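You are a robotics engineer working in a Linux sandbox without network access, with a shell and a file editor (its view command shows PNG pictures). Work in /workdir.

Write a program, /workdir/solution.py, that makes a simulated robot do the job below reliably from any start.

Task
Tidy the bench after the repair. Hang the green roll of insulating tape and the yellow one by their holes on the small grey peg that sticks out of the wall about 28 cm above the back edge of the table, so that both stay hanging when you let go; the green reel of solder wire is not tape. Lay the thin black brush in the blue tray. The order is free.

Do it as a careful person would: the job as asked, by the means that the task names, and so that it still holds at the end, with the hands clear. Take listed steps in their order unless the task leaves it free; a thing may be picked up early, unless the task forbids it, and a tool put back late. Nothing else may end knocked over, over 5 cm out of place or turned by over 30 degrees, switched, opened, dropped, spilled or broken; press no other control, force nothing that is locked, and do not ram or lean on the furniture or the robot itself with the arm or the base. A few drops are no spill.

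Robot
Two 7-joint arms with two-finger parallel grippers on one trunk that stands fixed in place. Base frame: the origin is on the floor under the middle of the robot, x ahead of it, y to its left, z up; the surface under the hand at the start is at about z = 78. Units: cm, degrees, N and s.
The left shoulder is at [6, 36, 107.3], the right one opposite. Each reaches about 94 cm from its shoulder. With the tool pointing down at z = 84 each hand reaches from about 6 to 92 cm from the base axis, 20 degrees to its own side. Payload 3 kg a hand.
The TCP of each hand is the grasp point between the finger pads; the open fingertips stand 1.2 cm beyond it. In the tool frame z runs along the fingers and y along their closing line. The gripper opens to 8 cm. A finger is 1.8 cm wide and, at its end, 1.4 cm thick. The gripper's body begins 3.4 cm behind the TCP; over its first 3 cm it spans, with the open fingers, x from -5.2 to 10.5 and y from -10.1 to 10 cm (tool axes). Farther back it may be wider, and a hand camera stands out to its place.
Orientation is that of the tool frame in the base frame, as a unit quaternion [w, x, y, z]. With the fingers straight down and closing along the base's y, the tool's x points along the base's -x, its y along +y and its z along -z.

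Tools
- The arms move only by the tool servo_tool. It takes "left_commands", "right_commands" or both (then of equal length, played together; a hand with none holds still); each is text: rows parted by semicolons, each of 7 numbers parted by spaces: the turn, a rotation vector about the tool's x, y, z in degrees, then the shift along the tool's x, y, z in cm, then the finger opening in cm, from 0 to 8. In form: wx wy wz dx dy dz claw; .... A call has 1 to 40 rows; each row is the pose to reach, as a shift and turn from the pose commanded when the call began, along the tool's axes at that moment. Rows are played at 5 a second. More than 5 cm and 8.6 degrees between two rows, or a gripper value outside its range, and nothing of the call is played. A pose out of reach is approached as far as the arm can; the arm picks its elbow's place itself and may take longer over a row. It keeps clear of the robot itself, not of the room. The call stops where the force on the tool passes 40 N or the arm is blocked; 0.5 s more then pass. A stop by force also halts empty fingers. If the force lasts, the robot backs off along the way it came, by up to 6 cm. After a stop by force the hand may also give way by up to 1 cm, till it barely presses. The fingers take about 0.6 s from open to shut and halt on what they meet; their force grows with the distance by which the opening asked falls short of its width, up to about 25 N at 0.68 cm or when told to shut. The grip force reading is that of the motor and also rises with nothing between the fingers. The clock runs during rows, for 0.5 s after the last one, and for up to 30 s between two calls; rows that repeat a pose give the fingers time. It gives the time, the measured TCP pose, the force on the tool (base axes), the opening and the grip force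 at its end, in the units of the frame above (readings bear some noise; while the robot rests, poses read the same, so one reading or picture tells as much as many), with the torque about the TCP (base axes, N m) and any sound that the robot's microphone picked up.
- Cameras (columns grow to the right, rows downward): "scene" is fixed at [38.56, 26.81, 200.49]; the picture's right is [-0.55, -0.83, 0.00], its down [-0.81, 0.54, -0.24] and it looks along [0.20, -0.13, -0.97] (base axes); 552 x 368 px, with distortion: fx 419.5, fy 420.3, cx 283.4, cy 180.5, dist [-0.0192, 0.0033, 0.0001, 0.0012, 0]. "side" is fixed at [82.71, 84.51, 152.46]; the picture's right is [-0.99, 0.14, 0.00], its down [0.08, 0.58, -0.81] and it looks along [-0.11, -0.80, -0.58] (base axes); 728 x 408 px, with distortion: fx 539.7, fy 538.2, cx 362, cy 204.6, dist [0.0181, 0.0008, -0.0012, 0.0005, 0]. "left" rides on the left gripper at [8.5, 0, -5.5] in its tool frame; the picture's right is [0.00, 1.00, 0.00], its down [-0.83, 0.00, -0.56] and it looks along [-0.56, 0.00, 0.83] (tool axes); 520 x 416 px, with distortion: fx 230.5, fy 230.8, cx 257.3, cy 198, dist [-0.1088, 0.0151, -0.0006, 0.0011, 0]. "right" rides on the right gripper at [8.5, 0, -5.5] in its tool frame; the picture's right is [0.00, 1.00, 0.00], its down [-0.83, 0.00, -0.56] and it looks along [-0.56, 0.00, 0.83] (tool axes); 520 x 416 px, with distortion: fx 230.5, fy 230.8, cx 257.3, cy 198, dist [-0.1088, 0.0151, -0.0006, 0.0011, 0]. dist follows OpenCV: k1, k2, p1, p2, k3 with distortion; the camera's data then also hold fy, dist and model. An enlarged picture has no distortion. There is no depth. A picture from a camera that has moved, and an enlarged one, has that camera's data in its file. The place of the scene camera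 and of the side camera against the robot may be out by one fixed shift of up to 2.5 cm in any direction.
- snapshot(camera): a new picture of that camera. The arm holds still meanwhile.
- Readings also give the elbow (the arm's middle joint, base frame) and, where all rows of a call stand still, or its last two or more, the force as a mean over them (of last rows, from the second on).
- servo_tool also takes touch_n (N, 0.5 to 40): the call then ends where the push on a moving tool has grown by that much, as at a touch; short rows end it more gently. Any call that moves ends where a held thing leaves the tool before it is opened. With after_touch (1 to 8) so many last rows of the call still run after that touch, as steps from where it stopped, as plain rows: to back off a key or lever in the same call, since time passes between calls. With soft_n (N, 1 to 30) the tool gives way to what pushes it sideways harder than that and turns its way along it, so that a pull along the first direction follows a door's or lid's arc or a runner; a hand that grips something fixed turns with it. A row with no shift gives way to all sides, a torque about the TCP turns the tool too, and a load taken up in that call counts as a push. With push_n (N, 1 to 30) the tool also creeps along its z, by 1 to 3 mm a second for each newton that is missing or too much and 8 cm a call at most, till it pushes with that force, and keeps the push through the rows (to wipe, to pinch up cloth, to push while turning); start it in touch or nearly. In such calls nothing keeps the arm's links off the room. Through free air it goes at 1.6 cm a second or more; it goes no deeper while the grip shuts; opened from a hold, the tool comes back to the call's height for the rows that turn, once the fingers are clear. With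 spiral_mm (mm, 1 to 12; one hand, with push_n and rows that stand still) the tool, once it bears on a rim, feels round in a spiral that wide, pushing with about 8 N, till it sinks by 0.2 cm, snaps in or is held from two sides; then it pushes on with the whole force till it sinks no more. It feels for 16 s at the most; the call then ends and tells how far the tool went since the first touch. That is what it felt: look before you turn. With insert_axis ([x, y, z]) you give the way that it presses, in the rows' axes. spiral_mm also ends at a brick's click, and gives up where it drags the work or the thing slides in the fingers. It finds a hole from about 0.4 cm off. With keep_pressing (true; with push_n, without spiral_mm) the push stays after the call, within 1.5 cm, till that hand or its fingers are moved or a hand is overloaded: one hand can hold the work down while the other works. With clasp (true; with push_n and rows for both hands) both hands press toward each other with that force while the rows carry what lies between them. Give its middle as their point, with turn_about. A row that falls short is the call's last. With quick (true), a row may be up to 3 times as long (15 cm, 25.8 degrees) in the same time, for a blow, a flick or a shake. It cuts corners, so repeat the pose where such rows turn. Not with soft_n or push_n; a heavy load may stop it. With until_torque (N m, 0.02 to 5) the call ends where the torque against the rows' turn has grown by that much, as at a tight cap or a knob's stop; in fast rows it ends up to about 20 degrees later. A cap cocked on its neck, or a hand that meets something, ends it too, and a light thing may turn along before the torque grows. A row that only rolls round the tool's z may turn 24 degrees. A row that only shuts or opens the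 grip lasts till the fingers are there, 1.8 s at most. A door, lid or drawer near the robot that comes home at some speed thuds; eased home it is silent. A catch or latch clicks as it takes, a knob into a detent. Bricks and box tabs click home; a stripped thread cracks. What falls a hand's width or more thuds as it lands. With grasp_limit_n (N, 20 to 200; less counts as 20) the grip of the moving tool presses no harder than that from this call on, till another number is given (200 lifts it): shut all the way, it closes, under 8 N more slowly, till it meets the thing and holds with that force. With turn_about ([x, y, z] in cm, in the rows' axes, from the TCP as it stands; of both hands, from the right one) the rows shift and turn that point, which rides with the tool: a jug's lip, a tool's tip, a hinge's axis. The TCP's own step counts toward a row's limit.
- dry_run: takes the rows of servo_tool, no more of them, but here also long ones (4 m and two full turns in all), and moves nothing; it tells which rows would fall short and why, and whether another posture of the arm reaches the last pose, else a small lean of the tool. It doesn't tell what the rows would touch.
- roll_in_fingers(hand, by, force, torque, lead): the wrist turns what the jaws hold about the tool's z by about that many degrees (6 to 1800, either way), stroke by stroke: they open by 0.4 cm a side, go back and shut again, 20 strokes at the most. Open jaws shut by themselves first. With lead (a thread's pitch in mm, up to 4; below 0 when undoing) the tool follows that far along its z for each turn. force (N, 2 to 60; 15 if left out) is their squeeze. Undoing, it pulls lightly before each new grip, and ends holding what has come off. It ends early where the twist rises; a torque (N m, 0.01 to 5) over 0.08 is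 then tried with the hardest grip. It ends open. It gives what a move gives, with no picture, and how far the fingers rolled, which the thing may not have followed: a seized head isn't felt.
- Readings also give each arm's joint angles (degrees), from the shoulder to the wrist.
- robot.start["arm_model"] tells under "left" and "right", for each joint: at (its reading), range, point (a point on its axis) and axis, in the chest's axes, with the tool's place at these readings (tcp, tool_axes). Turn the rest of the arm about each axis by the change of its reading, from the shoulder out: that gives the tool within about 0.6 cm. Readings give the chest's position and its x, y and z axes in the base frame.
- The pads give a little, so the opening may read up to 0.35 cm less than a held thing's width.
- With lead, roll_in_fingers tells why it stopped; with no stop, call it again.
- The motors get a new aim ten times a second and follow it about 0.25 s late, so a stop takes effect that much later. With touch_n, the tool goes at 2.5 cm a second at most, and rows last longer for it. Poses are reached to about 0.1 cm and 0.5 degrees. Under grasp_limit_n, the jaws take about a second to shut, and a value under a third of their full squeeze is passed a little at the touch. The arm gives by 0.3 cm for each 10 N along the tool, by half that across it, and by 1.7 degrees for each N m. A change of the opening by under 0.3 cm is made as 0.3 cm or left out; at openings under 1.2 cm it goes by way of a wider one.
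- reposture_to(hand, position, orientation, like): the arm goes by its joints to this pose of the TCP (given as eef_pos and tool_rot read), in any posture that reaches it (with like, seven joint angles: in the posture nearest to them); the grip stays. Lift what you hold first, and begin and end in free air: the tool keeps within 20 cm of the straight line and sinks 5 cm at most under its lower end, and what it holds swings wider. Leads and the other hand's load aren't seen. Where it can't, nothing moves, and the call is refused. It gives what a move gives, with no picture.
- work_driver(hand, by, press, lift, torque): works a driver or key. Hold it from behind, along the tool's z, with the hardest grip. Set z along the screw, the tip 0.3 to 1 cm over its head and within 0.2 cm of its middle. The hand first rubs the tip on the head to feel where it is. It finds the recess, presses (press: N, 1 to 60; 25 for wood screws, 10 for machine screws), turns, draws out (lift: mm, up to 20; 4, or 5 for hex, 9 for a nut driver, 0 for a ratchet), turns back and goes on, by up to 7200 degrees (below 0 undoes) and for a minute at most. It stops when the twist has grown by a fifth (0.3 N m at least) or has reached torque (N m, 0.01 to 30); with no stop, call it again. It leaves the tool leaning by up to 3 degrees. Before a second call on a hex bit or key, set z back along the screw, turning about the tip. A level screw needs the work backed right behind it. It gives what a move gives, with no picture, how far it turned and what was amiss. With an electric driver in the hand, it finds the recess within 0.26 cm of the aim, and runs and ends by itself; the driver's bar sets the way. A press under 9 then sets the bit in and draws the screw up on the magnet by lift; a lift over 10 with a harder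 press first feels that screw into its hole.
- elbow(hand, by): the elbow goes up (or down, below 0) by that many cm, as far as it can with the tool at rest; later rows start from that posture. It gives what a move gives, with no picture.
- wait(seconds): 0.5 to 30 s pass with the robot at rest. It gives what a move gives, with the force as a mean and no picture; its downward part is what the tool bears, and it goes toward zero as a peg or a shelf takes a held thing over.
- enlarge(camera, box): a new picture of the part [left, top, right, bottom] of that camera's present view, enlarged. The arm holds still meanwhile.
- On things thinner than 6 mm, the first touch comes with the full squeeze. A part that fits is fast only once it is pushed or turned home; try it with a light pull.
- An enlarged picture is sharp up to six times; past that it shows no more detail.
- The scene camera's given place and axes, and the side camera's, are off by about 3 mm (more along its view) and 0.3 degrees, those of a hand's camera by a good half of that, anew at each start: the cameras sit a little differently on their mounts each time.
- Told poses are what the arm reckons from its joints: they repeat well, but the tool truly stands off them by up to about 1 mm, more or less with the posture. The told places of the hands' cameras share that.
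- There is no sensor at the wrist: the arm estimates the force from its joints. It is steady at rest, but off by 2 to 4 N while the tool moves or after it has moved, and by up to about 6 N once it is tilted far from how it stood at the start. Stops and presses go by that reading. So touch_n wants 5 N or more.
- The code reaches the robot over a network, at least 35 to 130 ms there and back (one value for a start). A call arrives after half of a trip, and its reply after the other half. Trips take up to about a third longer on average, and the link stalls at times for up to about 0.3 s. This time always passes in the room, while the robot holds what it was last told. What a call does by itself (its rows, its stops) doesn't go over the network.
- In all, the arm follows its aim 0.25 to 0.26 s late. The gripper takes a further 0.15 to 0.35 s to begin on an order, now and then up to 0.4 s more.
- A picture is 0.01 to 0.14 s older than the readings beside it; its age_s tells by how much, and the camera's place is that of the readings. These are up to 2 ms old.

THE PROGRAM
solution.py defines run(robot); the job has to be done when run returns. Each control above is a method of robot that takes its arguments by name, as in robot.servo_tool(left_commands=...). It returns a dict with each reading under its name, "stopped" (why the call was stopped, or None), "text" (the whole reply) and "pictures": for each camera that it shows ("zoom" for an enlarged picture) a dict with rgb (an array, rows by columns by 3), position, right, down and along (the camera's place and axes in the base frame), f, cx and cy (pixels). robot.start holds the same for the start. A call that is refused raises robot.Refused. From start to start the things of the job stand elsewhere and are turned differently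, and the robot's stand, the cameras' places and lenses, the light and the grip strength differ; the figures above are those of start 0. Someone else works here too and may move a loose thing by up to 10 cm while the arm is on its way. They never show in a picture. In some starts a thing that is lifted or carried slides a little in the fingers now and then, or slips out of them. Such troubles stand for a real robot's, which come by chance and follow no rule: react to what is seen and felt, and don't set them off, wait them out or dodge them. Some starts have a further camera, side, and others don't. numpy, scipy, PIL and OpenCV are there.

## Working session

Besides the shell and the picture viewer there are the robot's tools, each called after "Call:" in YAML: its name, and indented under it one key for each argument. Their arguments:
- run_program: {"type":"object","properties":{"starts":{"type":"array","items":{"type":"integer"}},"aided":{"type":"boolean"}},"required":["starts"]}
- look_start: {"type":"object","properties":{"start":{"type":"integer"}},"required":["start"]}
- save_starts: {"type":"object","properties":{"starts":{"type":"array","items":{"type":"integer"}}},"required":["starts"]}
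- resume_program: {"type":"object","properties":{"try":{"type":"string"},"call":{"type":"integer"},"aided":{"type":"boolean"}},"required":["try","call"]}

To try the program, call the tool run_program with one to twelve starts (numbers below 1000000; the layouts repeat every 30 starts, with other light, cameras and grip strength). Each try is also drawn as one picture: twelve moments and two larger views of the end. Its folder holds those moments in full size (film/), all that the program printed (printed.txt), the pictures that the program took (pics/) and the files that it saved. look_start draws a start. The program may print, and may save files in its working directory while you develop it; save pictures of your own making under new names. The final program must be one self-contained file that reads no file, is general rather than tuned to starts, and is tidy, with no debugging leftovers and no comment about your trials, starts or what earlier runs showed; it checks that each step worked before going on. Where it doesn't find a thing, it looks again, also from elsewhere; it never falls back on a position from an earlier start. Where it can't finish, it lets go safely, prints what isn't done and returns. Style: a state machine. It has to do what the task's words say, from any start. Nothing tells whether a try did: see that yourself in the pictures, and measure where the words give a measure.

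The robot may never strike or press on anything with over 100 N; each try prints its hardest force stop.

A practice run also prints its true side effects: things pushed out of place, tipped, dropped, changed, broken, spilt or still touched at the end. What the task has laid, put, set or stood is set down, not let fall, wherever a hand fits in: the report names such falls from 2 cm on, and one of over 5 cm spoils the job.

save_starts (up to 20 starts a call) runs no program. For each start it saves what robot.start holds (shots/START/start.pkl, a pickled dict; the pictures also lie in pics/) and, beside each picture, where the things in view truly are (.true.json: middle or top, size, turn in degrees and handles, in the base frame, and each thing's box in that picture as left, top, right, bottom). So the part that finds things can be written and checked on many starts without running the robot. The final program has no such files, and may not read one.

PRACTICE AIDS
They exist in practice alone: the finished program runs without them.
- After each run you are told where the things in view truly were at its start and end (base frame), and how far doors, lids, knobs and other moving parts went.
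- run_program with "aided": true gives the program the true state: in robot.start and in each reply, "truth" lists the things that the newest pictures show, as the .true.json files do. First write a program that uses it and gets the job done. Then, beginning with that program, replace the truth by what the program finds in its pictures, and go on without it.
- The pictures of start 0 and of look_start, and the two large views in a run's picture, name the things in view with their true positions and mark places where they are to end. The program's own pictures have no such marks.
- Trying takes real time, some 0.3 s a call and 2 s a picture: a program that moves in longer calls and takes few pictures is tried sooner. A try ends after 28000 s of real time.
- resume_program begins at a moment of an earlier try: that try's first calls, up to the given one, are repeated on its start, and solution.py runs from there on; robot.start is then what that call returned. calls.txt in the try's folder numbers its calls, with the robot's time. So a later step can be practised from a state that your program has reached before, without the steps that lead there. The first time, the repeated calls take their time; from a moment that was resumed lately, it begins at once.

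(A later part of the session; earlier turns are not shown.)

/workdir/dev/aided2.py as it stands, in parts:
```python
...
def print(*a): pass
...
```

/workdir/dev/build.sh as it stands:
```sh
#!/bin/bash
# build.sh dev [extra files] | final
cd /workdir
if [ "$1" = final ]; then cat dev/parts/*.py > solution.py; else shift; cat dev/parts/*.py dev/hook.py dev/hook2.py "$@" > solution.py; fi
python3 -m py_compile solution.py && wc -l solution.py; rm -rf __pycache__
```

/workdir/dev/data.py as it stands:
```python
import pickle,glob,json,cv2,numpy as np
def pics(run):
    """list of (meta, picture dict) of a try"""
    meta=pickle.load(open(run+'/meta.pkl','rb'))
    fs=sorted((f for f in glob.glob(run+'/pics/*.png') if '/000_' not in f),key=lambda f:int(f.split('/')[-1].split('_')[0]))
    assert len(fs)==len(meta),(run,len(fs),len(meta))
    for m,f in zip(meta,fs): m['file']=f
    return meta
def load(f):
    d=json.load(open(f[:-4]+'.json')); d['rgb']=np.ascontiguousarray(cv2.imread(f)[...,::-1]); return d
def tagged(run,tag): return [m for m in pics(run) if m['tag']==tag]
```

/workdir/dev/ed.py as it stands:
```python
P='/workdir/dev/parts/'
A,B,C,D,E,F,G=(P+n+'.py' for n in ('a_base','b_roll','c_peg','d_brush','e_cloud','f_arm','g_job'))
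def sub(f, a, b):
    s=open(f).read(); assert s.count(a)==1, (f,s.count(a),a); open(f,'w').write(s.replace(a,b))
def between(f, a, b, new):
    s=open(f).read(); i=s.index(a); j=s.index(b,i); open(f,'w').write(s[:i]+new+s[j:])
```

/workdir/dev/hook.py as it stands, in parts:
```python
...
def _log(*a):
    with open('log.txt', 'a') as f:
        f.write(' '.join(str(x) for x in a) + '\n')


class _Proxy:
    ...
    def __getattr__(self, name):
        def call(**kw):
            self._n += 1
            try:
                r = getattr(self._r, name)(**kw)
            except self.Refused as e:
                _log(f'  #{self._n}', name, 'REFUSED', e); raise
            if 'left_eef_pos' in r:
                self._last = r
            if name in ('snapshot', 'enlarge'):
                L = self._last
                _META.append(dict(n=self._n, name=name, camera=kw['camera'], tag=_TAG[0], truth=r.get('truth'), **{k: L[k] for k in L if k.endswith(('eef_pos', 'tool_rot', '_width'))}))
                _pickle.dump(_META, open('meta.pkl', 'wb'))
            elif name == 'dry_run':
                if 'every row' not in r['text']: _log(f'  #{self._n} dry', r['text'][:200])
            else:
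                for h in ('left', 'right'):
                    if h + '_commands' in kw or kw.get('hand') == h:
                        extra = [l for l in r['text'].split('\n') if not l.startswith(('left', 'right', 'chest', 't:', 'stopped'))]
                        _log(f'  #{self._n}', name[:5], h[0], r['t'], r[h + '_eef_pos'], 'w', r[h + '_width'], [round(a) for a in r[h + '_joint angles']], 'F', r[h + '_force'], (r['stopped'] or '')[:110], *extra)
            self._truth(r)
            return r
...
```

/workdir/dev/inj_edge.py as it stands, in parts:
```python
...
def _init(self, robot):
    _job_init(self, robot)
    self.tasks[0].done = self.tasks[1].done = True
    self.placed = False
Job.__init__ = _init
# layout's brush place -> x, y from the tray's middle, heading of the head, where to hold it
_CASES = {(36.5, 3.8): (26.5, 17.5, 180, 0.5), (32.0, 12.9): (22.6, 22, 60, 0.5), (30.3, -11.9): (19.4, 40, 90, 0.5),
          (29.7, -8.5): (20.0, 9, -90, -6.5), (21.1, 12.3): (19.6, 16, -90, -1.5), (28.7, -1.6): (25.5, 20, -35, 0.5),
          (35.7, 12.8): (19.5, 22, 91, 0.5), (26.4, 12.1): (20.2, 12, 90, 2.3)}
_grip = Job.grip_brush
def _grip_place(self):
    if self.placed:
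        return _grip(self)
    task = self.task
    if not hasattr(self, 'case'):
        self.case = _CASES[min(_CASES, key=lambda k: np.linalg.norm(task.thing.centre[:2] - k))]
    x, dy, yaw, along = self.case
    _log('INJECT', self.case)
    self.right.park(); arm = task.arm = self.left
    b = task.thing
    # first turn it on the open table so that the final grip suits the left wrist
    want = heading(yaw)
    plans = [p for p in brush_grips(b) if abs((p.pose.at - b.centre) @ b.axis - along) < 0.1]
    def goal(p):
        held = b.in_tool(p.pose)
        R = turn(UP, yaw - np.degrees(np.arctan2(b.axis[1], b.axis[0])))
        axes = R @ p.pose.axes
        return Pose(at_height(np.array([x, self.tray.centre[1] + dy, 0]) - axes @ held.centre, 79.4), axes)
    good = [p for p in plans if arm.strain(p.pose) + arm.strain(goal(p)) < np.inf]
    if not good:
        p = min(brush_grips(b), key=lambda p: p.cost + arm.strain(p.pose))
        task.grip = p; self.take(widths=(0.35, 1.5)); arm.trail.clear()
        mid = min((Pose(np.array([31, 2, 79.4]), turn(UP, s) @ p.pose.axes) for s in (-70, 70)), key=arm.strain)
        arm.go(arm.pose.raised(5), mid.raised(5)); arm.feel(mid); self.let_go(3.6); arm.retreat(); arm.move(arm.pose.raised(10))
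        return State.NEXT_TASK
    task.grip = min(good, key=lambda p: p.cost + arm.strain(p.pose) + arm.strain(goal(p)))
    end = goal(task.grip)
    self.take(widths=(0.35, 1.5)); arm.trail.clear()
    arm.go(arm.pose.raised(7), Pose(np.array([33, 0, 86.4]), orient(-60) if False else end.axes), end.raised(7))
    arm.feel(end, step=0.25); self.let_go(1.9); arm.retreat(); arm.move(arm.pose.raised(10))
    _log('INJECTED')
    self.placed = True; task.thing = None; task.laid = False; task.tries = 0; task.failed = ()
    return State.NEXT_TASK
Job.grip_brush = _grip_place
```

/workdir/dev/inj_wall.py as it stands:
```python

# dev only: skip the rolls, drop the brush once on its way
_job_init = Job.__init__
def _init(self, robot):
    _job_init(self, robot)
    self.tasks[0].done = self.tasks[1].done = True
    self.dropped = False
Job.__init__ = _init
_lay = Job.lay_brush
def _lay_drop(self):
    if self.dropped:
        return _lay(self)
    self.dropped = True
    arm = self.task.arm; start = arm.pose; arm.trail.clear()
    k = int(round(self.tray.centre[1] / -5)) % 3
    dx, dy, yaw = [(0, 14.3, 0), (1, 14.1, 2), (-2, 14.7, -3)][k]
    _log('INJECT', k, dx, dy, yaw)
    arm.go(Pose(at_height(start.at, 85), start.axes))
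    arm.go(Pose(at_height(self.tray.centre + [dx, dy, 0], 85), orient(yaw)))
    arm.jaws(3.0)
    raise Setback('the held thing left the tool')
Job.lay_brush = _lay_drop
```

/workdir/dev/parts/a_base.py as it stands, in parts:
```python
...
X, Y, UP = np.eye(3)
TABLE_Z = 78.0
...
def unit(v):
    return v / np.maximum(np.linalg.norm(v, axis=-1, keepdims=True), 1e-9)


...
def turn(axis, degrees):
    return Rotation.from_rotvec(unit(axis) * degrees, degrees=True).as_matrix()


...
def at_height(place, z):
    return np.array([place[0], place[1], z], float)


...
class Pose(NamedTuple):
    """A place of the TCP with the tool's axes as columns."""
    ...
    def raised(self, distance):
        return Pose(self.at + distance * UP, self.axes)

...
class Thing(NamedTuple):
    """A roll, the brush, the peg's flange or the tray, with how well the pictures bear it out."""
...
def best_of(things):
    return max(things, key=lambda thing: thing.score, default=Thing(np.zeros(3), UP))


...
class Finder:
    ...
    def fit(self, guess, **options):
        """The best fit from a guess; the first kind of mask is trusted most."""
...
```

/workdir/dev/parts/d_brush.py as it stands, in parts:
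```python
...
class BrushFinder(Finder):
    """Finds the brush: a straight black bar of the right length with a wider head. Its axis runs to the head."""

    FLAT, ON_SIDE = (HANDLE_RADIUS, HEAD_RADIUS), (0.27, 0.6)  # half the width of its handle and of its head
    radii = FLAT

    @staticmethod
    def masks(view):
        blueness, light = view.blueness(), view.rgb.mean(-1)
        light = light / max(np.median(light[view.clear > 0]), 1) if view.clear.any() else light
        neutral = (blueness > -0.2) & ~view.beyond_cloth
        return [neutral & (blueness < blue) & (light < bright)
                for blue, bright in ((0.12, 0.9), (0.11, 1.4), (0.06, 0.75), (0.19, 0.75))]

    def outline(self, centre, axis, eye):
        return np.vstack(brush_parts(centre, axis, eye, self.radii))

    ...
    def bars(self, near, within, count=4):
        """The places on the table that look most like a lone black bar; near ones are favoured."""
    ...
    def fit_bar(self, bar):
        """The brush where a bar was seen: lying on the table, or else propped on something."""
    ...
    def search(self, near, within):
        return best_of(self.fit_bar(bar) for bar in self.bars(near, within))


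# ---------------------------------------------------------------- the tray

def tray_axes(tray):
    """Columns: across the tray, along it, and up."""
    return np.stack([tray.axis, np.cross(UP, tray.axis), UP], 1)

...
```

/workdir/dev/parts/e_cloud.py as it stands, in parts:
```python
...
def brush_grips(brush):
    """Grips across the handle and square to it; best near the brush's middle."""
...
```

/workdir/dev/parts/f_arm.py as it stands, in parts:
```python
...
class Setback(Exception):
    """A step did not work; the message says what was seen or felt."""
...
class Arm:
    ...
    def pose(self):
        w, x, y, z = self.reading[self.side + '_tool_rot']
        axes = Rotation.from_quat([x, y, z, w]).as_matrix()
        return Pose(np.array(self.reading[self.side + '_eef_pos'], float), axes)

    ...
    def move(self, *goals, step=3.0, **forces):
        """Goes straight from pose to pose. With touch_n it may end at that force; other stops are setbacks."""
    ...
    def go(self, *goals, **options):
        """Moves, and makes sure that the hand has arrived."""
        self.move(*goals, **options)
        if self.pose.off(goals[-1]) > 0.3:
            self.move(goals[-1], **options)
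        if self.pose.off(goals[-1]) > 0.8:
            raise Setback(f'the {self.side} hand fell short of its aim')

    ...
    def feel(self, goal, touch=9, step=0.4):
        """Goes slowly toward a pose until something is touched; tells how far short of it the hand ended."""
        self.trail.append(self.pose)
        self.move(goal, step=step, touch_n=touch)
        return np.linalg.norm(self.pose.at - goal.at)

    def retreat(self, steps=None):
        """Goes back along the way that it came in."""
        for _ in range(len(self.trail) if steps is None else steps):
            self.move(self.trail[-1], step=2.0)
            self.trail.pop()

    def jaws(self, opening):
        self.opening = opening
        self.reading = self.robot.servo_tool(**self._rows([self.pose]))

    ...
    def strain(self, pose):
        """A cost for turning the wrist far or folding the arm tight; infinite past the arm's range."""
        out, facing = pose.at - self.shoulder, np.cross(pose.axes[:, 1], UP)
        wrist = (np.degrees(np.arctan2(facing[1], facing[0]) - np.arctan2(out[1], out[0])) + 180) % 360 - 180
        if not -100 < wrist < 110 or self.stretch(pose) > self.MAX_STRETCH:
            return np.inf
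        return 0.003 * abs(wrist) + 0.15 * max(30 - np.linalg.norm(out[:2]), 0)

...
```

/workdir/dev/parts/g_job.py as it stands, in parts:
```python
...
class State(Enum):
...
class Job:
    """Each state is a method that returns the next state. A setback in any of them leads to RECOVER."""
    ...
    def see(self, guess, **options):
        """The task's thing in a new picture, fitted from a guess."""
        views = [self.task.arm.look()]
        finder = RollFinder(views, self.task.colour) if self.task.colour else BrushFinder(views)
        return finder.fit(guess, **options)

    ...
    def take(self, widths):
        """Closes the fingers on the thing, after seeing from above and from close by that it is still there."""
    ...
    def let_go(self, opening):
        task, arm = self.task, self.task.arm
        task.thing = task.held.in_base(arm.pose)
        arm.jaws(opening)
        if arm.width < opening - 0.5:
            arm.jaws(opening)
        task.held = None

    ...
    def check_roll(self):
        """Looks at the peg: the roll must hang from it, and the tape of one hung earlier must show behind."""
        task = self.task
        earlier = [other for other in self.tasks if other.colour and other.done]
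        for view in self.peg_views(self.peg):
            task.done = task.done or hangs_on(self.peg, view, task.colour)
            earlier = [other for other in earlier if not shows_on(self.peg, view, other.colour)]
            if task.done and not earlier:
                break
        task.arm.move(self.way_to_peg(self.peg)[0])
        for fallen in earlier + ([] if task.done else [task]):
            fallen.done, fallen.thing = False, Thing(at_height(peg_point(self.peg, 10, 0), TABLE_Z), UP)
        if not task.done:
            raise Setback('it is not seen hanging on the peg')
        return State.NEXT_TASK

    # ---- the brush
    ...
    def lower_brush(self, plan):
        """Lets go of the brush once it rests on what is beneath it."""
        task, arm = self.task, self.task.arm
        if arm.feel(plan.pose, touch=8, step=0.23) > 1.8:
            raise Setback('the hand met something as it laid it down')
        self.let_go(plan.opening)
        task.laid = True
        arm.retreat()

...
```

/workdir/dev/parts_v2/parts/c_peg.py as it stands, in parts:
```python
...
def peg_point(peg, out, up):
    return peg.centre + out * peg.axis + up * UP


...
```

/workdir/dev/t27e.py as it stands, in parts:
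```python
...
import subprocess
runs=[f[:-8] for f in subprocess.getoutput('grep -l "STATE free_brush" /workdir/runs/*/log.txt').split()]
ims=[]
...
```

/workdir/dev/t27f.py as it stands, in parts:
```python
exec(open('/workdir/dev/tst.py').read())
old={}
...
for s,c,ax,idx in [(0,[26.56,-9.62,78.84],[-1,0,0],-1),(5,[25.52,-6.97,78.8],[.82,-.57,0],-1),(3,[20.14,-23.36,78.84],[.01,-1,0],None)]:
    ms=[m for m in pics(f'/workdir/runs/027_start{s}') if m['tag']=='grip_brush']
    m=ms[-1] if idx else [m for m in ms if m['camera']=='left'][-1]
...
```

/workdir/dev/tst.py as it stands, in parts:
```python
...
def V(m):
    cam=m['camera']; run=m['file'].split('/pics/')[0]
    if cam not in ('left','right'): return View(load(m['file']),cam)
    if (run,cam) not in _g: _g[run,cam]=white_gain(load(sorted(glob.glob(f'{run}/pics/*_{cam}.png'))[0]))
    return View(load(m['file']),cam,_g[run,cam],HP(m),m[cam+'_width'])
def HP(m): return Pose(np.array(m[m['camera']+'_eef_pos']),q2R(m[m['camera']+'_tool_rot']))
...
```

View /workdir/view/m.png

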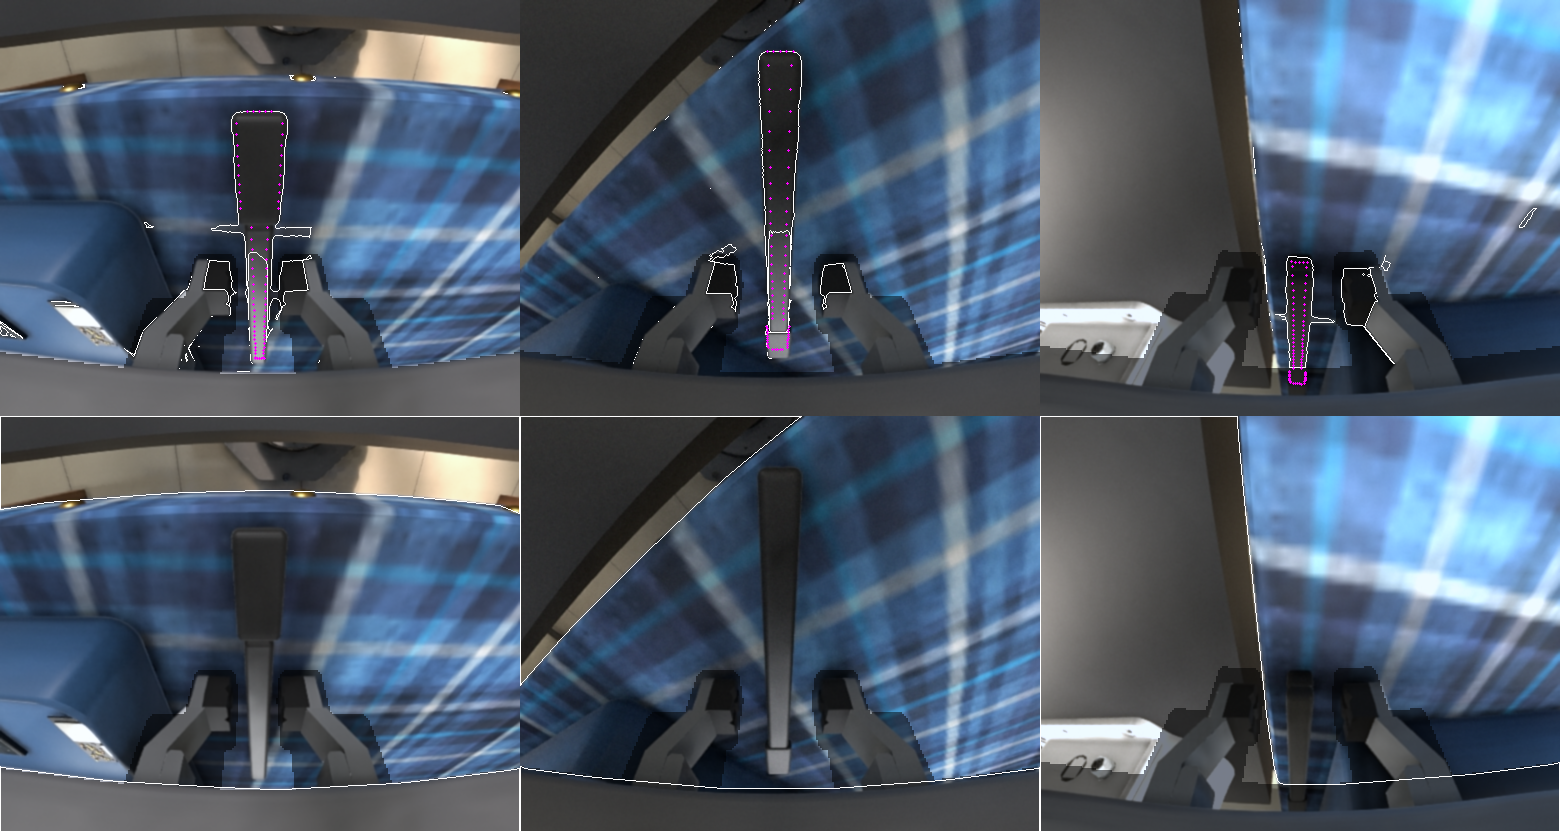

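```bash
cd /workdir; cat > dev/t27g.py <<'E'
import glob,re,numpy as np
rows=[]
for f in sorted(glob.glob('/workdir/runs/0[12]*/log.txt')):
    if re.search('027_start[124]/',f): continue
    st=''
    for l in open(f):
        if l.startswith('STATE'): st=l.split()[1]
        m=re.match(r'\s+#\d+ servo r \S+ \[(.*?)\] w \S+ \[(.*?)\]',l)
        if m and st in('grip_brush','lay_brush','free_brush'):
            p=np.array(eval(m[1])); j=np.array(eval(m[2]))
            rows.append((st,np.hypot(p[0]-6,p[1]+36),p[2],j[3],j[5],j[2],j[4],'limit' in l,f.split('/')[-2]))
for st in ('grip_brush','free_brush','lay_brush'):
  print(st)
  for lo in (26,28,29,30,31,32,33,34,36,38):
    hi={26:28,34:36,36:38,38:42}.get(lo,lo+1)
    r=[x for x in rows if x[0]==st and lo<=x[1]<hi]
    if r: print('  ',lo,hi,len(r),'j4 max',max(x[3] for x in r),'j6 min',min(x[4] for x in r),'med',np.median([x[4] for x in r]),'|j3|',max(abs(x[5]) for x in r),'|j5|',max(abs(x[6]) for x in r),[x[8] for x in r if x[7]])
print(sorted({(x[8],x[0]) for x in rows if x[4]<15}))
E
python dev/t27g.py; sed -n '/STATE lay_brush/,/STATE check/p' runs/026_start27/log.txt | grep servo | cut -c1-130
cat > dev/t27h.py <<'E'
exec(open('/workdir/dev/tst.py').read())
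import re
def masks2(view):
    blueness, light = view.blueness(), view.rgb.mean(-1)
    light = light / max(np.median(light[view.clear > 0]), 1) if view.clear.any() else light
    neutral = (blueness > -0.2) & ~view.beyond_cloth
    return [neutral & (blueness < blue) & (light < bright) for blue, bright in ((0.12, 0.9), (0.11, 1.4), (0.06, 0.75), (0.19, 0.75), (0.09, 3))]
class B2(BrushFinder): masks=staticmethod(masks2)
res=[]
for run in sorted(glob.glob('/workdir/runs/02[01267]*')):
    if re.search('027_start[124]$',run) or not glob.glob(run+'/meta.pkl'): continue
    ms={m['n']:m for m in pics(run)}; st=''; last=None; n=0
    for l in open(run+'/log.txt'):
        if l.startswith('STATE'): st=l.split()[1]
        if l.startswith('  #'): n=int(l.split()[0][1:])
        if l.startswith(('   see','   found')) and 'brush' in st:
            x=[float(t) for t in l.split('tool')[0].replace('[',' ').replace(']',' ').split()[1:]]
            b=Thing(np.array(x[:3]),unit(np.array(x[3:6])),x[6])
            if l.startswith('   see') and st=='grip_brush' and n+1 in ms and b.score<0.8:
                v=V(ms[n+1]); a=BrushFinder([v]).fit(last,hold_z=2,hold_axis=1e4); c=B2([v]).fit(last,hold_z=2,hold_axis=1e4)
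                print(run[-12:],n+1,'z %.1f'%HP(ms[n+1]).at[2],'%.2f -> %.2f'%(a.score,c.score),'shift %.2f %.2f'%(np.linalg.norm(np.cross(a.centre-last.centre,last.axis)),np.linalg.norm(np.cross(c.centre-last.centre,last.axis))),flush=True)
            last=b
E
python dev/t27h.py
```

```text
grip_brush
   26 28 7 j4 max 174 j6 min 7 med 27.0 |j3| 110 |j5| 90 []
   28 29 17 j4 max 174 j6 min 11 med 25.0 |j3| 77 |j5| 55 []
   29 30 45 j4 max 174 j6 min 4 med 61.0 |j3| 103 |j5| 95 ['015_start10']
   30 31 60 j4 max 174 j6 min 4 med 48.0 |j3| 103 |j5| 109 ['018_start10', '018_start10', '018_start10']
   31 32 16 j4 max 172 j6 min 17 med 18.0 |j3| 104 |j5| 90 ['015_start10']
   32 33 42 j4 max 174 j6 min 6 med 26.0 |j3| 106 |j5| 103 []
   33 34 16 j4 max 168 j6 min 6 med 33.5 |j3| 80 |j5| 86 []
   34 36 60 j4 max 171 j6 min -2 med 27.0 |j3| 109 |j5| 102 []
   36 38 32 j4 max 166 j6 min -4 med 13.5 |j3| 109 |j5| 98 []
   38 42 66 j4 max 158 j6 min 12 med 27.5 |j3| 32 |j5| 23 []
free_brush
   29 30 1 j4 max 174 j6 min 30 med 30.0 |j3| 11 |j5| 8 []
   30 31 8 j4 max 173 j6 min 6 med 31.5 |j3| 57 |j5| 36 ['017_start16']
   31 32 16 j4 max 171 j6 min 4 med 27.0 |j3| 44 |j5| 31 ['017_start16', '019_start10']
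   32 33 15 j4 max 170 j6 min 8 med 27.0 |j3| 8 |j5| 6 []
   33 34 6 j4 max 167 j6 min 6 med 29.0 |j3| 11 |j5| 7 ['017_start9']
   34 36 14 j4 max 166 j6 min 8 med 28.0 |j3| 13 |j5| 11 []
   36 38 2 j4 max 162 j6 min 10 med 10.0 |j3| 11 |j5| 8 []
lay_brush
   26 28 4 j4 max 173 j6 min 27 med 49.0 |j3| 99 |j5| 92 []
   29 30 4 j4 max 173 j6 min 18 med 19.0 |j3| 91 |j5| 85 []
   30 31 103 j4 max 173 j6 min 4 med 17.0 |j3| 104 |j5| 101 ['017_start16', '018_start10', '021_start78']
   31 32 118 j4 max 172 j6 min 4 med 17.0 |j3| 139 |j5| 99 []
   32 33 61 j4 max 170 j6 min 5 med 17.0 |j3| 81 |j5| 77 ['027_start6']
   33 34 2 j4 max 168 j6 min 17 med 17.5 |j3| 30 |j5| 10 []
   34 36 5 j4 max 166 j6 min 17 med 17.0 |j3| 52 |j5| 8 []
   36 38 7 j4 max 167 j6 min 1 med 18.0 |j3| 30 |j5| 9 []
   38 42 8 j4 max 167 j6 min 2 med 21.0 |j3| 31 |j5| 9 []
[('010_start13', 'grip_brush'), ('010_start13', 'lay_brush'), ('010_start19', 'lay_brush'), ('010_start3', 'grip_brush'), ('010_start3', 'lay_brush'), ('010_start34', 'lay_brush'), ('010_start44', 'lay_brush'), ('010_start5', 'grip_brush'), ('010_start5', 'lay_brush'), ('010_start6', 'lay_brush'), ('010_start7', 'lay_brush'), ('011_start10', 'grip_brush'), ('011_start10', 'lay_brush'), ('011_start11', 'lay_brush'), ('011_start13', 'grip_brush'), ('011_start13', 'lay_brush'), ('011_start14', 'lay_brush'), ('011_start19', 'lay_brush'), ('011_start3', 'grip_brush'), ('011_start3', 'lay_brush'), ('011_start6', 'lay_brush'), ('011_start9', 'lay_brush'), ('012_start16', 'lay_brush'), ('012_start17', 'grip_brush'), ('012_start17', 'lay_brush'), ('012_start18', 'lay_brush'), ('012_start30', 'lay_brush'), ('012_start31', 'lay_brush'), ('012_start32', 'grip_brush'), ('012_start32', 'lay_brush'), ('012_start35', 'grip_brush'), ('012_start35', 'lay_brush'),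 ('012_start37', 'lay_brush'), ('012_start38', 'lay_brush'), ('012_start42', 'lay_brush'), ('013_start10', 'grip_brush'), ('013_start37', 'grip_brush'), ('013_start9', 'lay_brush'), ('014_start10', 'grip_brush'), ('014_start10', 'lay_brush'), ('014_start37', 'grip_brush'), ('015_start10', 'grip_brush'), ('015_start16', 'grip_brush'), ('015_start37', 'grip_brush'), ('015_start37', 'lay_brush'), ('016_start10', 'grip_brush'), ('016_start10', 'lay_brush'), ('016_start40', 'grip_brush'), ('016_start40', 'lay_brush'), ('017_start10', 'free_brush'), ('017_start10', 'grip_brush'), ('017_start10', 'lay_brush'), ('017_start16', 'free_brush'), ('017_start16', 'grip_brush'), ('017_start16', 'lay_brush'), ('017_start9', 'free_brush'), ('017_start9', 'grip_brush'), ('017_start9', 'lay_brush'), ('018_start10', 'grip_brush'), ('018_start10', 'lay_brush'), ('018_start16', 'free_brush'), ('018_start16', 'grip_brush'), ('018_start16', 'lay_brush'), ('018_start9', 'free_brush'), ('018_start9', 'grip_brush'), ('018_start9', 'lay_brush'), ('019_start10', 'free_brush'), ('019_start10', 'grip_brush'), ('019_start10', 'lay_brush'), ('019_start9', 'free_brush'), ('019_start9', 'grip_brush'), ('019_start9', 'lay_brush'), ('020_start1', 'lay_brush'), ('020_start12', 'lay_brush'), ('020_start15', 'grip_brush'), ('020_start15', 'lay_brush'), ('020_start33', 'grip_brush'), ('020_start33', 'lay_brush'), ('020_start36', 'lay_brush'), ('020_start39', 'lay_brush'), ('020_start41', 'lay_brush'), ('020_start8', 'grip_brush'), ('020_start8', 'lay_brush'), ('021_start60', 'lay_brush'), ('021_start62', 'grip_brush'), ('021_start62', 'lay_brush'), ('021_start64', 'lay_brush'), ('021_start65', 'grip_brush'), ('021_start65', 'lay_brush'), ('021_start67', 'lay_brush'), ('021_start73', 'grip_brush'), ('021_start73',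 'lay_brush'), ('021_start74', 'lay_brush'), ('021_start76', 'lay_brush'), ('021_start78', 'lay_brush'), ('021_start79', 'lay_brush'), ('026_start27', 'grip_brush'), ('026_start27', 'lay_brush'), ('027_start0', 'grip_brush'), ('027_start0', 'lay_brush'), ('027_start3', 'lay_brush'), ('027_start5', 'grip_brush'), ('027_start5', 'lay_brush'), ('027_start6', 'grip_brush'), ('027_start6', 'lay_brush'), ('027_start7', 'lay_brush')]
  #123 servo r 177.1 [35.31, -8.04, 84.54] w 0.9 [24, 4, 19, 155, -4, 21, -74] F [-1.1, 0.8, 0.9] 
  #126 servo r 181.3 [37.23, -35.24, 84.91] w 0.87 [2, -9, -1, 172, -1, 18, -88] F [-1.4, 1.3, 1.8] 
  #128 servo r 186.9 [37.41, -35.11, 79.84] w 0.87 [2, 5, -1, 170, -1, 5, -87] F [-1.5, -0.2, 2.5] stopped in row 23 (right hand):
  #129 servo r 188.1 [37.4, -35.11, 79.83] w 1.88 [2, 5, -1, 170, -1, 5, -87] F [-1.1, 0.7, 2.1] 
  #130 servo r 189.3 [37.22, -35.25, 84.91] w 1.88 [2, -9, -1, 172, -1, 17, -88] F [-1.6, 0.3, -1.9] 
/021_start62 128 z 79.4 0.54 -> 0.92 shift 0.09 0.08
/021_start67 128 z 79.5 0.00 -> 0.00 shift 1.39 1.39
/026_start27 88 z 79.4 0.02 -> 0.02 shift 1.90 1.90
s/027_start0 71 z 79.4 0.23 -> 0.92 shift 0.08 0.07
s/027_start3 128 z 79.3 0.31 -> 0.31 shift 0.06 0.06
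s/027_start3 171 z 80.6 0.01 -> 0.01 shift 2.55 2.55
s/027_start5 71 z 79.5 0.28 -> 0.92 shift 0.06 0.07
s/027_start7 120 z 79.3 0.91 -> 0.91 shift 0.06 0.06
```

```bash
cd /workdir; for f in runs/01[4-9]*/log.txt runs/02*/log.txt; do awk -v f=$f '/^STATE/{s=$2} /servo/{ if ($0 ~ /passed its limit/) { match($0,/limit at [0-9]+ N/); r=substr($0,RSTART,RLENGTH); match($0,/row [0-9]+/); print substr(f,6,12), s, r, substr($0,RSTART,RLENGTH), $3, $5,$6,$7, "prev", p } p=$5" "$6" "$7 }' $f; done | grep -v "027_start[124]" | tail -30; echo; grep -h "force stops" -r runs/02[0-3]*/calls.txt | head -3; for s in 1 2 4; do grep -o "limit at [0-9]* N" runs/027_start$s/log.txt | sort | uniq -c; done;  awk '/passed its limit/{print $3,$5,$6,$7,"prev",p} /servo/{p=$5" "$6" "$7" "$9}' runs/027_start1/log.txt | head -5
```

```text
015_start10/ grip_brush limit at 40 N row 6 r [31.82, -22.44, 83.25] prev [31.77, -22.41, 88.85]
015_start10/ grip_brush limit at 40 N row 8 r [33.96, -22.2, 79.65] prev [33.96, -22.13, 88.35]
017_start16/ free_brush limit at 63 N row 8 r [32.83, -21.63, 80.66] prev [32.94, -22.16, 89.62]
017_start16/ free_brush limit at 41 N row 16 r [32.76, -18.61, 79.24] prev [32.83, -21.63, 80.66]
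017_start16/ lay_brush limit at 52 N row 6 r [36.95, -34.81, 79.92] prev [36.79, -34.86, 84.94]
017_start9/l free_brush limit at 68 N row 11 r [31.97, -14.83, 79.24] prev [31.91, -16.66, 80.65]
018_start10/ grip_brush limit at 40 N row 8 r [33.85, -23.64, 79.74] prev [33.8, -23.56, 88.36]
018_start10/ grip_brush limit at 44 N row 8 r [33.96, -23.45, 79.59] prev [33.91, -23.42, 88.5]
018_start10/ lay_brush limit at 40 N row 1 r [33.9, -23.44, 79.6] prev [33.89, -23.44, 79.6]
018_start10/ grip_brush limit at 47 N row 1 r [33.9, -23.38, 79.78] prev [33.96, -23.32, 79.82]
019_start10/ free_brush limit at 41 N row 9 r [32.87, -18.95, 80.39] prev [32.83, -21.32, 80.37]
021_start78/ lay_brush limit at 47 N row 6 r [36.98, -36.17, 79.85] prev [36.86, -36.15, 84.85]
027_start6/l lay_brush limit at 40 N row 1 r [37.36, -28.66, 79.83] prev [37.35, -28.64, 79.91]

     10 limit at 40 N
     12 limit at 40 N
     17 limit at 40 N
l [30.96, 2.0, 79.4] prev [31.05, 2.05, 84.42] 0.9
l [30.94, 2.0, 79.38] prev [30.99, 1.97, 84.45] 0.9
l [31.01, 1.94, 79.39] prev [31.0, 1.97, 79.4] 0.9
l [31.01, 2.06, 79.41] prev [31.02, 1.98, 84.43] 0.9
l [31.0, 2.0, 79.38] prev [31.0, 1.96, 84.43] 0.9
```

```bash
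cd /workdir; python - <<'E'
exec(open('/workdir/dev/ed.py').read())
sub(D,'''    radii = FLAT

    @staticmethod
    def masks(view):
''','''    SHADES = (0.12, 0.9), (0.11, 1.4), (0.06, 0.75), (0.19, 0.75)  # how blue and how bright its black may look
    radii = FLAT

    def masks(self, view):
''')
sub(D,'''        return [neutral & (blueness < blue) & (light < bright)
                for blue, bright in ((0.12, 0.9), (0.11, 1.4), (0.06, 0.75), (0.19, 0.75))]
''','''        return [neutral & (blueness < blue) & (light < bright) for blue, bright in self.SHADES]
''')
sub(D,'''        return best_of(self.fit_bar(bar) for bar in self.bars(near, within))
''','''        return best_of(self.fit_bar(bar) for bar in self.bars(near, within))


class BrushFollower(BrushFinder):
    """Follows the brush from close by, where glare may turn part of it light grey."""

    SHADES = *BrushFinder.SHADES, (0.09, 3.0)
''')
sub(G,'if self.task.colour else BrushFinder(views)','if self.task.colour else BrushFollower(views)')
sub(G,'touch=8, step=0.23','touch=8, step=0.15')
sub(G,'''            fallen.done, fallen.thing = False, Thing(at_height(peg_point(self.peg, 10, 0), TABLE_Z), UP)
        if not task.done:
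            raise Setback('it is not seen hanging on the peg')
''','''            fallen.done, fallen.thing = False, Thing(at_height(peg_point(self.peg, 10, 0), TABLE_Z), UP)
            fallen.tries, fallen.trouble = fallen.tries + 1, 'it is not seen hanging on the peg'
        if not task.done:
            raise Setback(task.trouble)
''')
H='/workdir/dev/hook.py'
sub(H,"            self._n += 1\n","            self._n += 1\n            if self._n > 900: raise SystemExit('dev cap on calls')\n")
I='/workdir/dev/inj_edge.py'
between(I,"    if not good:\n","    task.grip = min(good","""    if not good:
        self.turns = getattr(self, 'turns', 0) + 1
        if self.turns > 3:
            _log('INJECTION SKIPPED'); self.placed = True
            return State.NEXT_TASK
        p = min(brush_grips(b), key=lambda p: p.cost + arm.strain(p.pose))
        need = (yaw - np.degrees(np.arctan2(b.axis[1], b.axis[0])) + 180) % 360 - 180
        mids = [Pose(np.array([31, 2, 79.4]), turn(UP, s) @ p.pose.axes) for s in range(-170, 171, 10)]
        def merit(m):
            axis = m.axes @ (b.axis @ p.pose.axes)
            nb = Thing(np.array([31, 2, 78.8]), axis)
            R = turn(UP, yaw - np.degrees(np.arctan2(axis[1], axis[0])))
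            there = np.array([x, self.tray.centre[1] + dy, 79.4])
            return arm.strain(m) + min(arm.strain(q.pose) + arm.strain(Pose(there, R @ q.pose.axes)) for q in brush_grips(nb))
        mid = min(mids, key=merit)
        task.grip = p; self.take(widths=(0.35, 1.5)); arm.trail.clear()
        arm.go(arm.pose.raised(5), mid.raised(5)); arm.feel(mid); self.let_go(3.6); arm.retreat(); arm.move(arm.pose.raised(10))
        return State.NEXT_TASK
""")
sub(I,"(29.7, -8.5): (20.0, 9, -90, -6.5)","(29.7, -8.5): (20.0, 7, 90, 2.3)")
E
dev/build.sh dev dev/inj_edge.py; awk 'length>120' dev/parts/*.py
```

```text
1651 solution.py
```

Call:
run_program:
  starts: [1,2,4]
  aided: true

```text
start 1: the program ran to its end; ended at 193 s after 125 calls; force stops 0; side effects: none; picture: runs/028_start1/film.png
truly, at the start (base frame, cm): insulating tape middle [74.5, 16.5, 78.9], turned -90.0 degrees; tape peg top [101.0, 25.0, 106.5], turned -90.0 degrees; insulating tape middle [66.5, 16.0, 78.9], turned -90.0 degrees; anti-static brush middle [32.0, 12.9, 78.7], turned -30.0 degrees; parts tray top [32.0, -37.0, 78.3], turned 0.0 degrees; yellow and red screwdriver middle [58.8, -9.3, 80.8], turned -75.0 degrees; remote list key middle [52.3, -9.8, 79.7], slid to -0.0 (shut 0.0, open 0.1); remote number seven key middle [53.4, -9.7, 79.7], slid to -0.0 (shut 0.0, open 0.1); remote number four key middle [54.6, -9.5, 79.7], slid to -0.0 (shut 0.0, open 0.1); remote number zero key middle [52.5, -11.4, 79.7], slid to -0.0 (shut 0.0, open 0.1); remote number eight key middle [53.6, -11.2, 79.7], slid to -0.0 (shut 0.0, open 0.1); remote number one key middle [55.7, -9.4, 79.7], slid to -0.0 (shut 0.0, open 0.1); remote number five key middle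 [54.7, -11.1, 79.7], slid to -0.0 (shut 0.0, open 0.1); remote number two key middle [55.9, -11.0, 79.7], slid to -0.0 (shut 0.0, open 0.1); remote last key middle [52.7, -13.0, 79.7], slid to -0.0 (shut 0.0, open 0.1); remote number nine key middle [53.8, -12.8, 79.7], slid to -0.0 (shut 0.0, open 0.1)
truly, at the end (base frame, cm): insulating tape middle [74.5, 16.5, 78.9], turned -90.0 degrees; tape peg top [101.0, 25.0, 106.5], turned -90.0 degrees; insulating tape middle [66.5, 16.0, 78.9], turned -90.0 degrees; anti-static brush middle [37.1, -35.9, 79.1], turned -90.0 degrees; parts tray top [32.0, -37.0, 78.3], turned 0.0 degrees; ultrasonic bath lid middle [57.6, 65.0, 90.1], turned to -0.0 degrees (shut 0.0, open 105.0); heating plate middle [56.0, 33.5, 81.5], turned -90.0 degrees; charger start key middle [47.3, -46.3, 79.7], slid to -0.0 (shut 0.0, open 0.2); battery charger middle [53.5, -43.5, 79.9], turned -90.0 degrees; heating plate dial middle [48.6, 27.3, 81.1], turned to 0.0 degrees (shut 0.0, open 270.0); spare phone battery middle [50.0, -34.4, 78.2], turned -88.0 degrees; green circuit board middle [49.5, 50.5, 78.1], turned -10.0 degrees; soldering iron middle [62.4, -58.5, 82.1], turned 90.0 degrees; polishing sponge middle [33.0, 45.0, 78.9]; soldering iron lead middle [58.8, -52.6, 78.8]; spare phone battery middle [32.0, -42.0, 78.6], turned 2.0 degrees
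truly, parts that move: remote list key slides from 0 (shut) to 1 (open) mm: -0 at the start, -0 to -0 on the way, -0 at the end; remote number seven key slides from 0 (shut) to 1 (open) mm: -0 at the start, -0 to -0 on the way, -0 at the end; remote number four key slides from 0 (shut) to 1 (open) mm: -0 at the start, -0 to -0 on the way, -0 at the end; remote number zero key slides from 0 (shut) to 1 (open) mm: -0 at the start, -0 to -0 on the way, -0 at the end; remote number eight key slides from 0 (shut) to 1 (open) mm: -0 at the start, -0 to -0 on the way, -0 at the end; remote number one key slides from 0 (shut) to 1 (open) mm: -0 at the start, -0 to -0 on the way, -0 at the end; remote number five key slides from 0 (shut) to 1 (open) mm: -0 at the start, -0 to -0 on the way, -0 at the end; remote number two key slides from 0 (shut) to 1 (open) mm: -0 at the start, -0 to -0 on the way, -0 at the end

start 2: the program ran to its end; ended at 202 s after 128 calls; force stops 1, the hardest at 40 N; side effects: none; picture: runs/028_start2/film.png
truly, at the start (base frame, cm): insulating tape middle [74.5, 21.5, 78.9], turned -90.0 degrees; tape peg top [101.0, 30.0, 106.5], turned -90.0 degrees; insulating tape middle [66.5, 21.0, 78.9], turned -90.0 degrees; anti-static brush middle [30.3, -11.9, 78.7], turned -13.0 degrees; parts tray top [32.0, -32.0, 78.3], turned 0.0 degrees; heating plate middle [56.0, 38.5, 81.5], turned -90.0 degrees; cell tester slider middle [52.3, 24.4, 80.7], slid to -0.0 (shut 0.0, open 0.4); heating plate dial middle [48.6, 32.3, 81.1], turned to 0.0 degrees (shut 0.0, open 270.0); spray bottle trigger middle [92.5, 45.7, 100.5], turned to -0.0 degrees (shut 0.0, open 20.0); triple-a cell middle [59.5, 21.5, 78.9],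 turned -90.0 degrees; triple-a cell middle [61.2, 21.5, 78.9], turned -90.0 degrees; triple-a cell middle [57.8, 21.5, 78.9], turned -90.0 degrees; cell dish middle [59.5, 21.5, 78.7], turned -90.0 degrees; cell tester middle [50.5, 21.5, 79.4], turned -90.0 degrees; yellow and red screwdriver middle [58.8, -4.3, 80.8], turned -75.0 degrees; press crank middle [81.5, 54.9, 90.2], turned to 0.0 degrees (shut 0.0, open 1440.0)
truly, at the end (base frame, cm): insulating tape middle [74.5, 21.5, 78.9], turned -90.0 degrees; tape peg top [101.0, 30.0, 106.5], turned -90.0 degrees; insulating tape middle [66.5, 21.0, 78.9], turned -90.0 degrees; anti-static brush middle [37.0, -30.3, 79.1], turned -90.0 degrees; parts tray top [32.0, -32.0, 78.3], turned 0.0 degrees; heating plate middle [56.0, 38.5, 81.5], turned -90.0 degrees; heating plate dial middle [48.6, 32.3, 81.1], turned to 0.0 degrees (shut 0.0, open 270.0); charger start key middle [47.3, -41.3, 79.7], slid to -0.0 (shut 0.0, open 0.2); battery charger middle [53.5, -38.5, 79.9], turned -90.0 degrees; soldering iron middle [62.4, -53.5, 82.1], turned 90.0 degrees; soldering iron lead middle [58.8, -47.6, 78.8]; cell tester slider middle [52.3, 24.4, 80.7], slid to -0.0 (shut 0.0, open 0.4); ultrasonic bath lid middle [57.6, 70.0, 90.1], turned to -0.0 degrees (shut 0.0, open 105.0); spare phone battery middle [50.0, -29.4, 78.2], turned -88.0 degrees; green circuit board middle [49.5, 55.5, 78.1], turned -10.0 degrees; spare phone battery middle [32.0, -37.0, 78.6], turned 2.0 degrees
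truly, parts that move: cell tester slider slides from 0 (shut) to 4 (open) mm: -0 at the start, -0 to -0 on the way, -0 at the end; heating plate dial turns from 0 (shut) to 270 (open) degrees: 0 at the start, 0 to 0 on the way, 0 at the end; spray bottle trigger turns from 0 (shut) to 20 (open) degrees: -0 at the start, -0 to -0 on the way, -0 at the end; press crank turns from 0 (shut) to 1440 (open) degrees: 0 at the start, 0 to 0 on the way, 0 at the end; ultrasonic bath lid turns from 0 (shut) to 105 (open) degrees: -0 at the start, -0 to -0 on the way, -0 at the end; remote channel down key slides from 0 (shut) to 1 (open) mm: -0 at the start, -0 to -0 on the way, -0 at the end; remote text key slides from 0 (shut) to 1 (open) mm: -0 at the start, -0 to -0 on the way, -0 at the end; remote number three key slides from 0 (shut) to 1 (open) mm: -0 at the start, -0 to -0 on the way, -0 at the end

start 4: the program ran to its end; ended at 194 s after 124 calls; force stops 0; side effects: none; picture: runs/028_start4/film.png
truly, at the start (base frame, cm): insulating tape middle [74.5, 26.5, 78.9], turned -90.0 degrees; tape peg top [101.0, 35.0, 106.5], turned -90.0 degrees; insulating tape middle [66.5, 26.0, 78.9], turned -90.0 degrees; anti-static brush middle [21.1, 12.3, 78.7], turned 83.0 degrees; parts tray top [32.0, -27.0, 78.3], turned 0.0 degrees; heating plate dial middle [48.6, 37.3, 81.1], turned to 0.0 degrees (shut 0.0, open 270.0); heating plate middle [56.0, 43.5, 81.5], turned -90.0 degrees; cell tester slider middle [52.3, 29.4, 80.7], slid to -0.0 (shut 0.0, open 0.4); yellow and red screwdriver middle [58.8, 0.7, 80.8], turned -75.0 degrees; remote number six key middle [54.9, -2.7, 79.7], slid to -0.0 (shut 0.0, open 0.1); remote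 number nine key middle [53.8, -2.8, 79.7], slid to -0.0 (shut 0.0, open 0.1); remote last key middle [52.7, -3.0, 79.7], slid to -0.0 (shut 0.0, open 0.1); remote channel down key middle [58.5, -2.2, 79.7], slid to -0.0 (shut 0.0, open 0.1); remote number five key middle [54.7, -1.1, 79.7], slid to -0.0 (shut 0.0, open 0.1); remote number eight key middle [53.6, -1.2, 79.7], slid to -0.0 (shut 0.0, open 0.1); remote number zero key middle [52.5, -1.4, 79.7], slid to -0.0 (shut 0.0, open 0.1)
truly, at the end (base frame, cm): insulating tape middle [74.5, 26.5, 78.9], turned -90.0 degrees; tape peg top [101.0, 35.0, 106.5], turned -90.0 degrees; insulating tape middle [66.5, 26.0, 78.9], turned -90.0 degrees; anti-static brush middle [37.6, -25.8, 79.1], turned -90.0 degrees; parts tray top [32.0, -27.0, 78.3], turned 0.0 degrees; heating plate dial middle [48.6, 37.3, 81.1], turned to 0.0 degrees (shut 0.0, open 270.0); heating plate middle [56.0, 43.5, 81.5], turned -90.0 degrees; soldering iron middle [62.4, -48.5, 82.1], turned 90.0 degrees; charger start key middle [47.3, -36.3, 79.7], slid to -0.0 (shut 0.0, open 0.2); battery charger middle [53.5, -33.5, 79.9], turned -90.0 degrees; cell tester slider middle [52.3, 29.4, 80.7], slid to -0.0 (shut 0.0, open 0.4); soldering iron lead middle [58.8, -42.6, 78.8]; cell tester middle [50.5, 26.5, 79.4], turned -90.0 degrees; soldering iron stand middle [60.9, -48.5, 80.8], turned 90.0 degrees; triple-a cell middle [57.8, 26.5, 78.9], turned -90.0 degrees; spare phone battery middle [50.0, -24.4, 78.2], turned -88.0 degrees
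truly, parts that move: heating plate dial turns from 0 (shut) to 270 (open) degrees: 0 at the start, 0 to 0 on the way, 0 at the end; cell tester slider slides from 0 (shut) to 4 (open) mm: -0 at the start, -0 to -0 on the way, -0 at the end; remote number six key slides from 0 (shut) to 1 (open) mm: -0 at the start, -0 to -0 on the way, -0 at the end; remote number nine key slides from 0 (shut) to 1 (open) mm: -0 at the start, -0 to -0 on the way, -0 at the end; remote last key slides from 0 (shut) to 1 (open) mm: -0 at the start, -0 to -0 on the way, -0 at the end; remote channel down key slides from 0 (shut) to 1 (open) mm: -0 at the start, -0 to -0 on the way, -0 at the end; remote number five key slides from 0 (shut) to 1 (open) mm: -0 at the start, -0 to -0 on the way, -0 at the end; remote number eight key slides from 0 (shut) to 1 (open) mm: -0 at the start, -0 to -0 on the way, -0 at the end
```

```bash
cd /workdir; for s in 1 2 4; do echo == $s $(grep -E "INJECTION|passed its limit|INJECTED" runs/028_start$s/log.txt | cut -c1-70); sed -n '/INJECTED/,$p' runs/028_start$s/log.txt | grep -E "^STATE (free|change|pass|lay)|found|SETBACK|RESULT|  see" | cut -c1-80; done
python - <<'E'
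s=open('/workdir/dev/inj_edge.py').read()
s=s.replace("(29.7, -8.5): (20.0, 7, 90, 2.3)","(29.7, -8.5): (20.2, 13, 90, 2.3), (33.0, -11.6): (20.0, 13, 90, 2.3)")
s=s.replace("""arm.retreat(); arm.move(arm.pose.raised(10))
    _log('INJECTED')""","""arm.retreat()
    arm.jaws(0)
    top = Pose(end.at + [0, 0, 0.4], turn(UP, 90) @ end.axes)
    top = min((top, Pose(top.at, turn(UP, 180) @ top.axes)), key=arm.strain)
    arm.go(top.raised(7)); arm.go(top.raised(1.3), step=0.5); arm.move(top, step=0.1, touch_n=6)
    pressed = arm.pose.raised(-0.15); drawn = Pose(pressed.at - 10 * Y, pressed.axes)
    arm.move(pressed, drawn, drawn.raised(2), step=0.4); arm.move(arm.pose.raised(12))
    _log('INJECTED')""")
w=open('/workdir/dev/inj_wall.py').read()
w=w[w.index('_lay = Job.lay_brush'):].replace('if self.dropped:','if self.dropped or hasattr(self, "case"):')
s=s.replace("    self.placed = False\n","    self.placed = self.dropped = False\n",1)
s=s.replace("    if not hasattr(self, 'case'):\n","    if not hasattr(self, 'case') and min(np.linalg.norm(task.thing.centre[:2] - k) for k in _CASES) > 0.8:\n        self.placed = True\n        return _grip(self)\n    if not hasattr(self, 'case'):\n")
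open('/workdir/dev/inj_strip.py','w').write(s+w)
E
dev/build.sh dev dev/inj_strip.py
```

```text
== 1 INJECTED
   found [ 22.36 -15.3   78.8 ] [ 0.5   0.87 -0.  ] 0.95
   see [ 22.5  -15.13  78.82] [0.51 0.86 0.  ] 0.93 tool [ 0.31 -0.08  9.58]
   see [ 22.53 -15.2   78.78] [0.51 0.86 0.  ] 0.95 tool [ 0.35 -0.12  0.65]
STATE lay_brush the brush
   see [ 22.49 -15.11  83.88] [0.51 0.86 0.04] 1.0 tool [0.33 0.04 0.61]
RESULT [(True, 0), (True, 0), (True, 0)]
== 2 #35 servo l 52.5 [31.02, 2.03, 79.4] w 0.9 [1, 24, 44, 147, -50, 22, INJECTED
   found [19.1   8.46 78.8 ] [ 0.01  1.   -0.  ] 0.97
   see [19.11  8.36 78.77] [ 0.02  1.   -0.  ] 1.0 tool [0.57 0.03 9.54]
   see [19.17  8.35 78.89] [ 0.02  1.   -0.  ] 1.0 tool [ 0.51 -0.04  0.49]
STATE lay_brush the brush
   see [18.91  8.29 83.99] [0.01 1.   0.01] 0.69 tool [0.54 0.13 0.54]
RESULT [(True, 0), (True, 0), (True, 0)]
== 4 INJECTED
   found [ 19.34 -11.41  78.8 ] [ 0. -1.  0.] 0.99
   see [ 19.58 -11.09  78.79] [ 0. -1.  0.] 0.98 tool [-0.87 -0.22  9.61]
   see [ 19.56 -11.14  78.92] [ 0. -1.  0.] 1.0 tool [-0.65 -0.02  0.46]
STATE lay_brush the brush
   see [ 19.6  -11.04  83.95] [ 0.01 -1.   -0.03] 1.0 tool [-0.72 -0.05  0.59]
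RESULT [(True, 0), (True, 0), (True, 0)]
1674 solution.py
```

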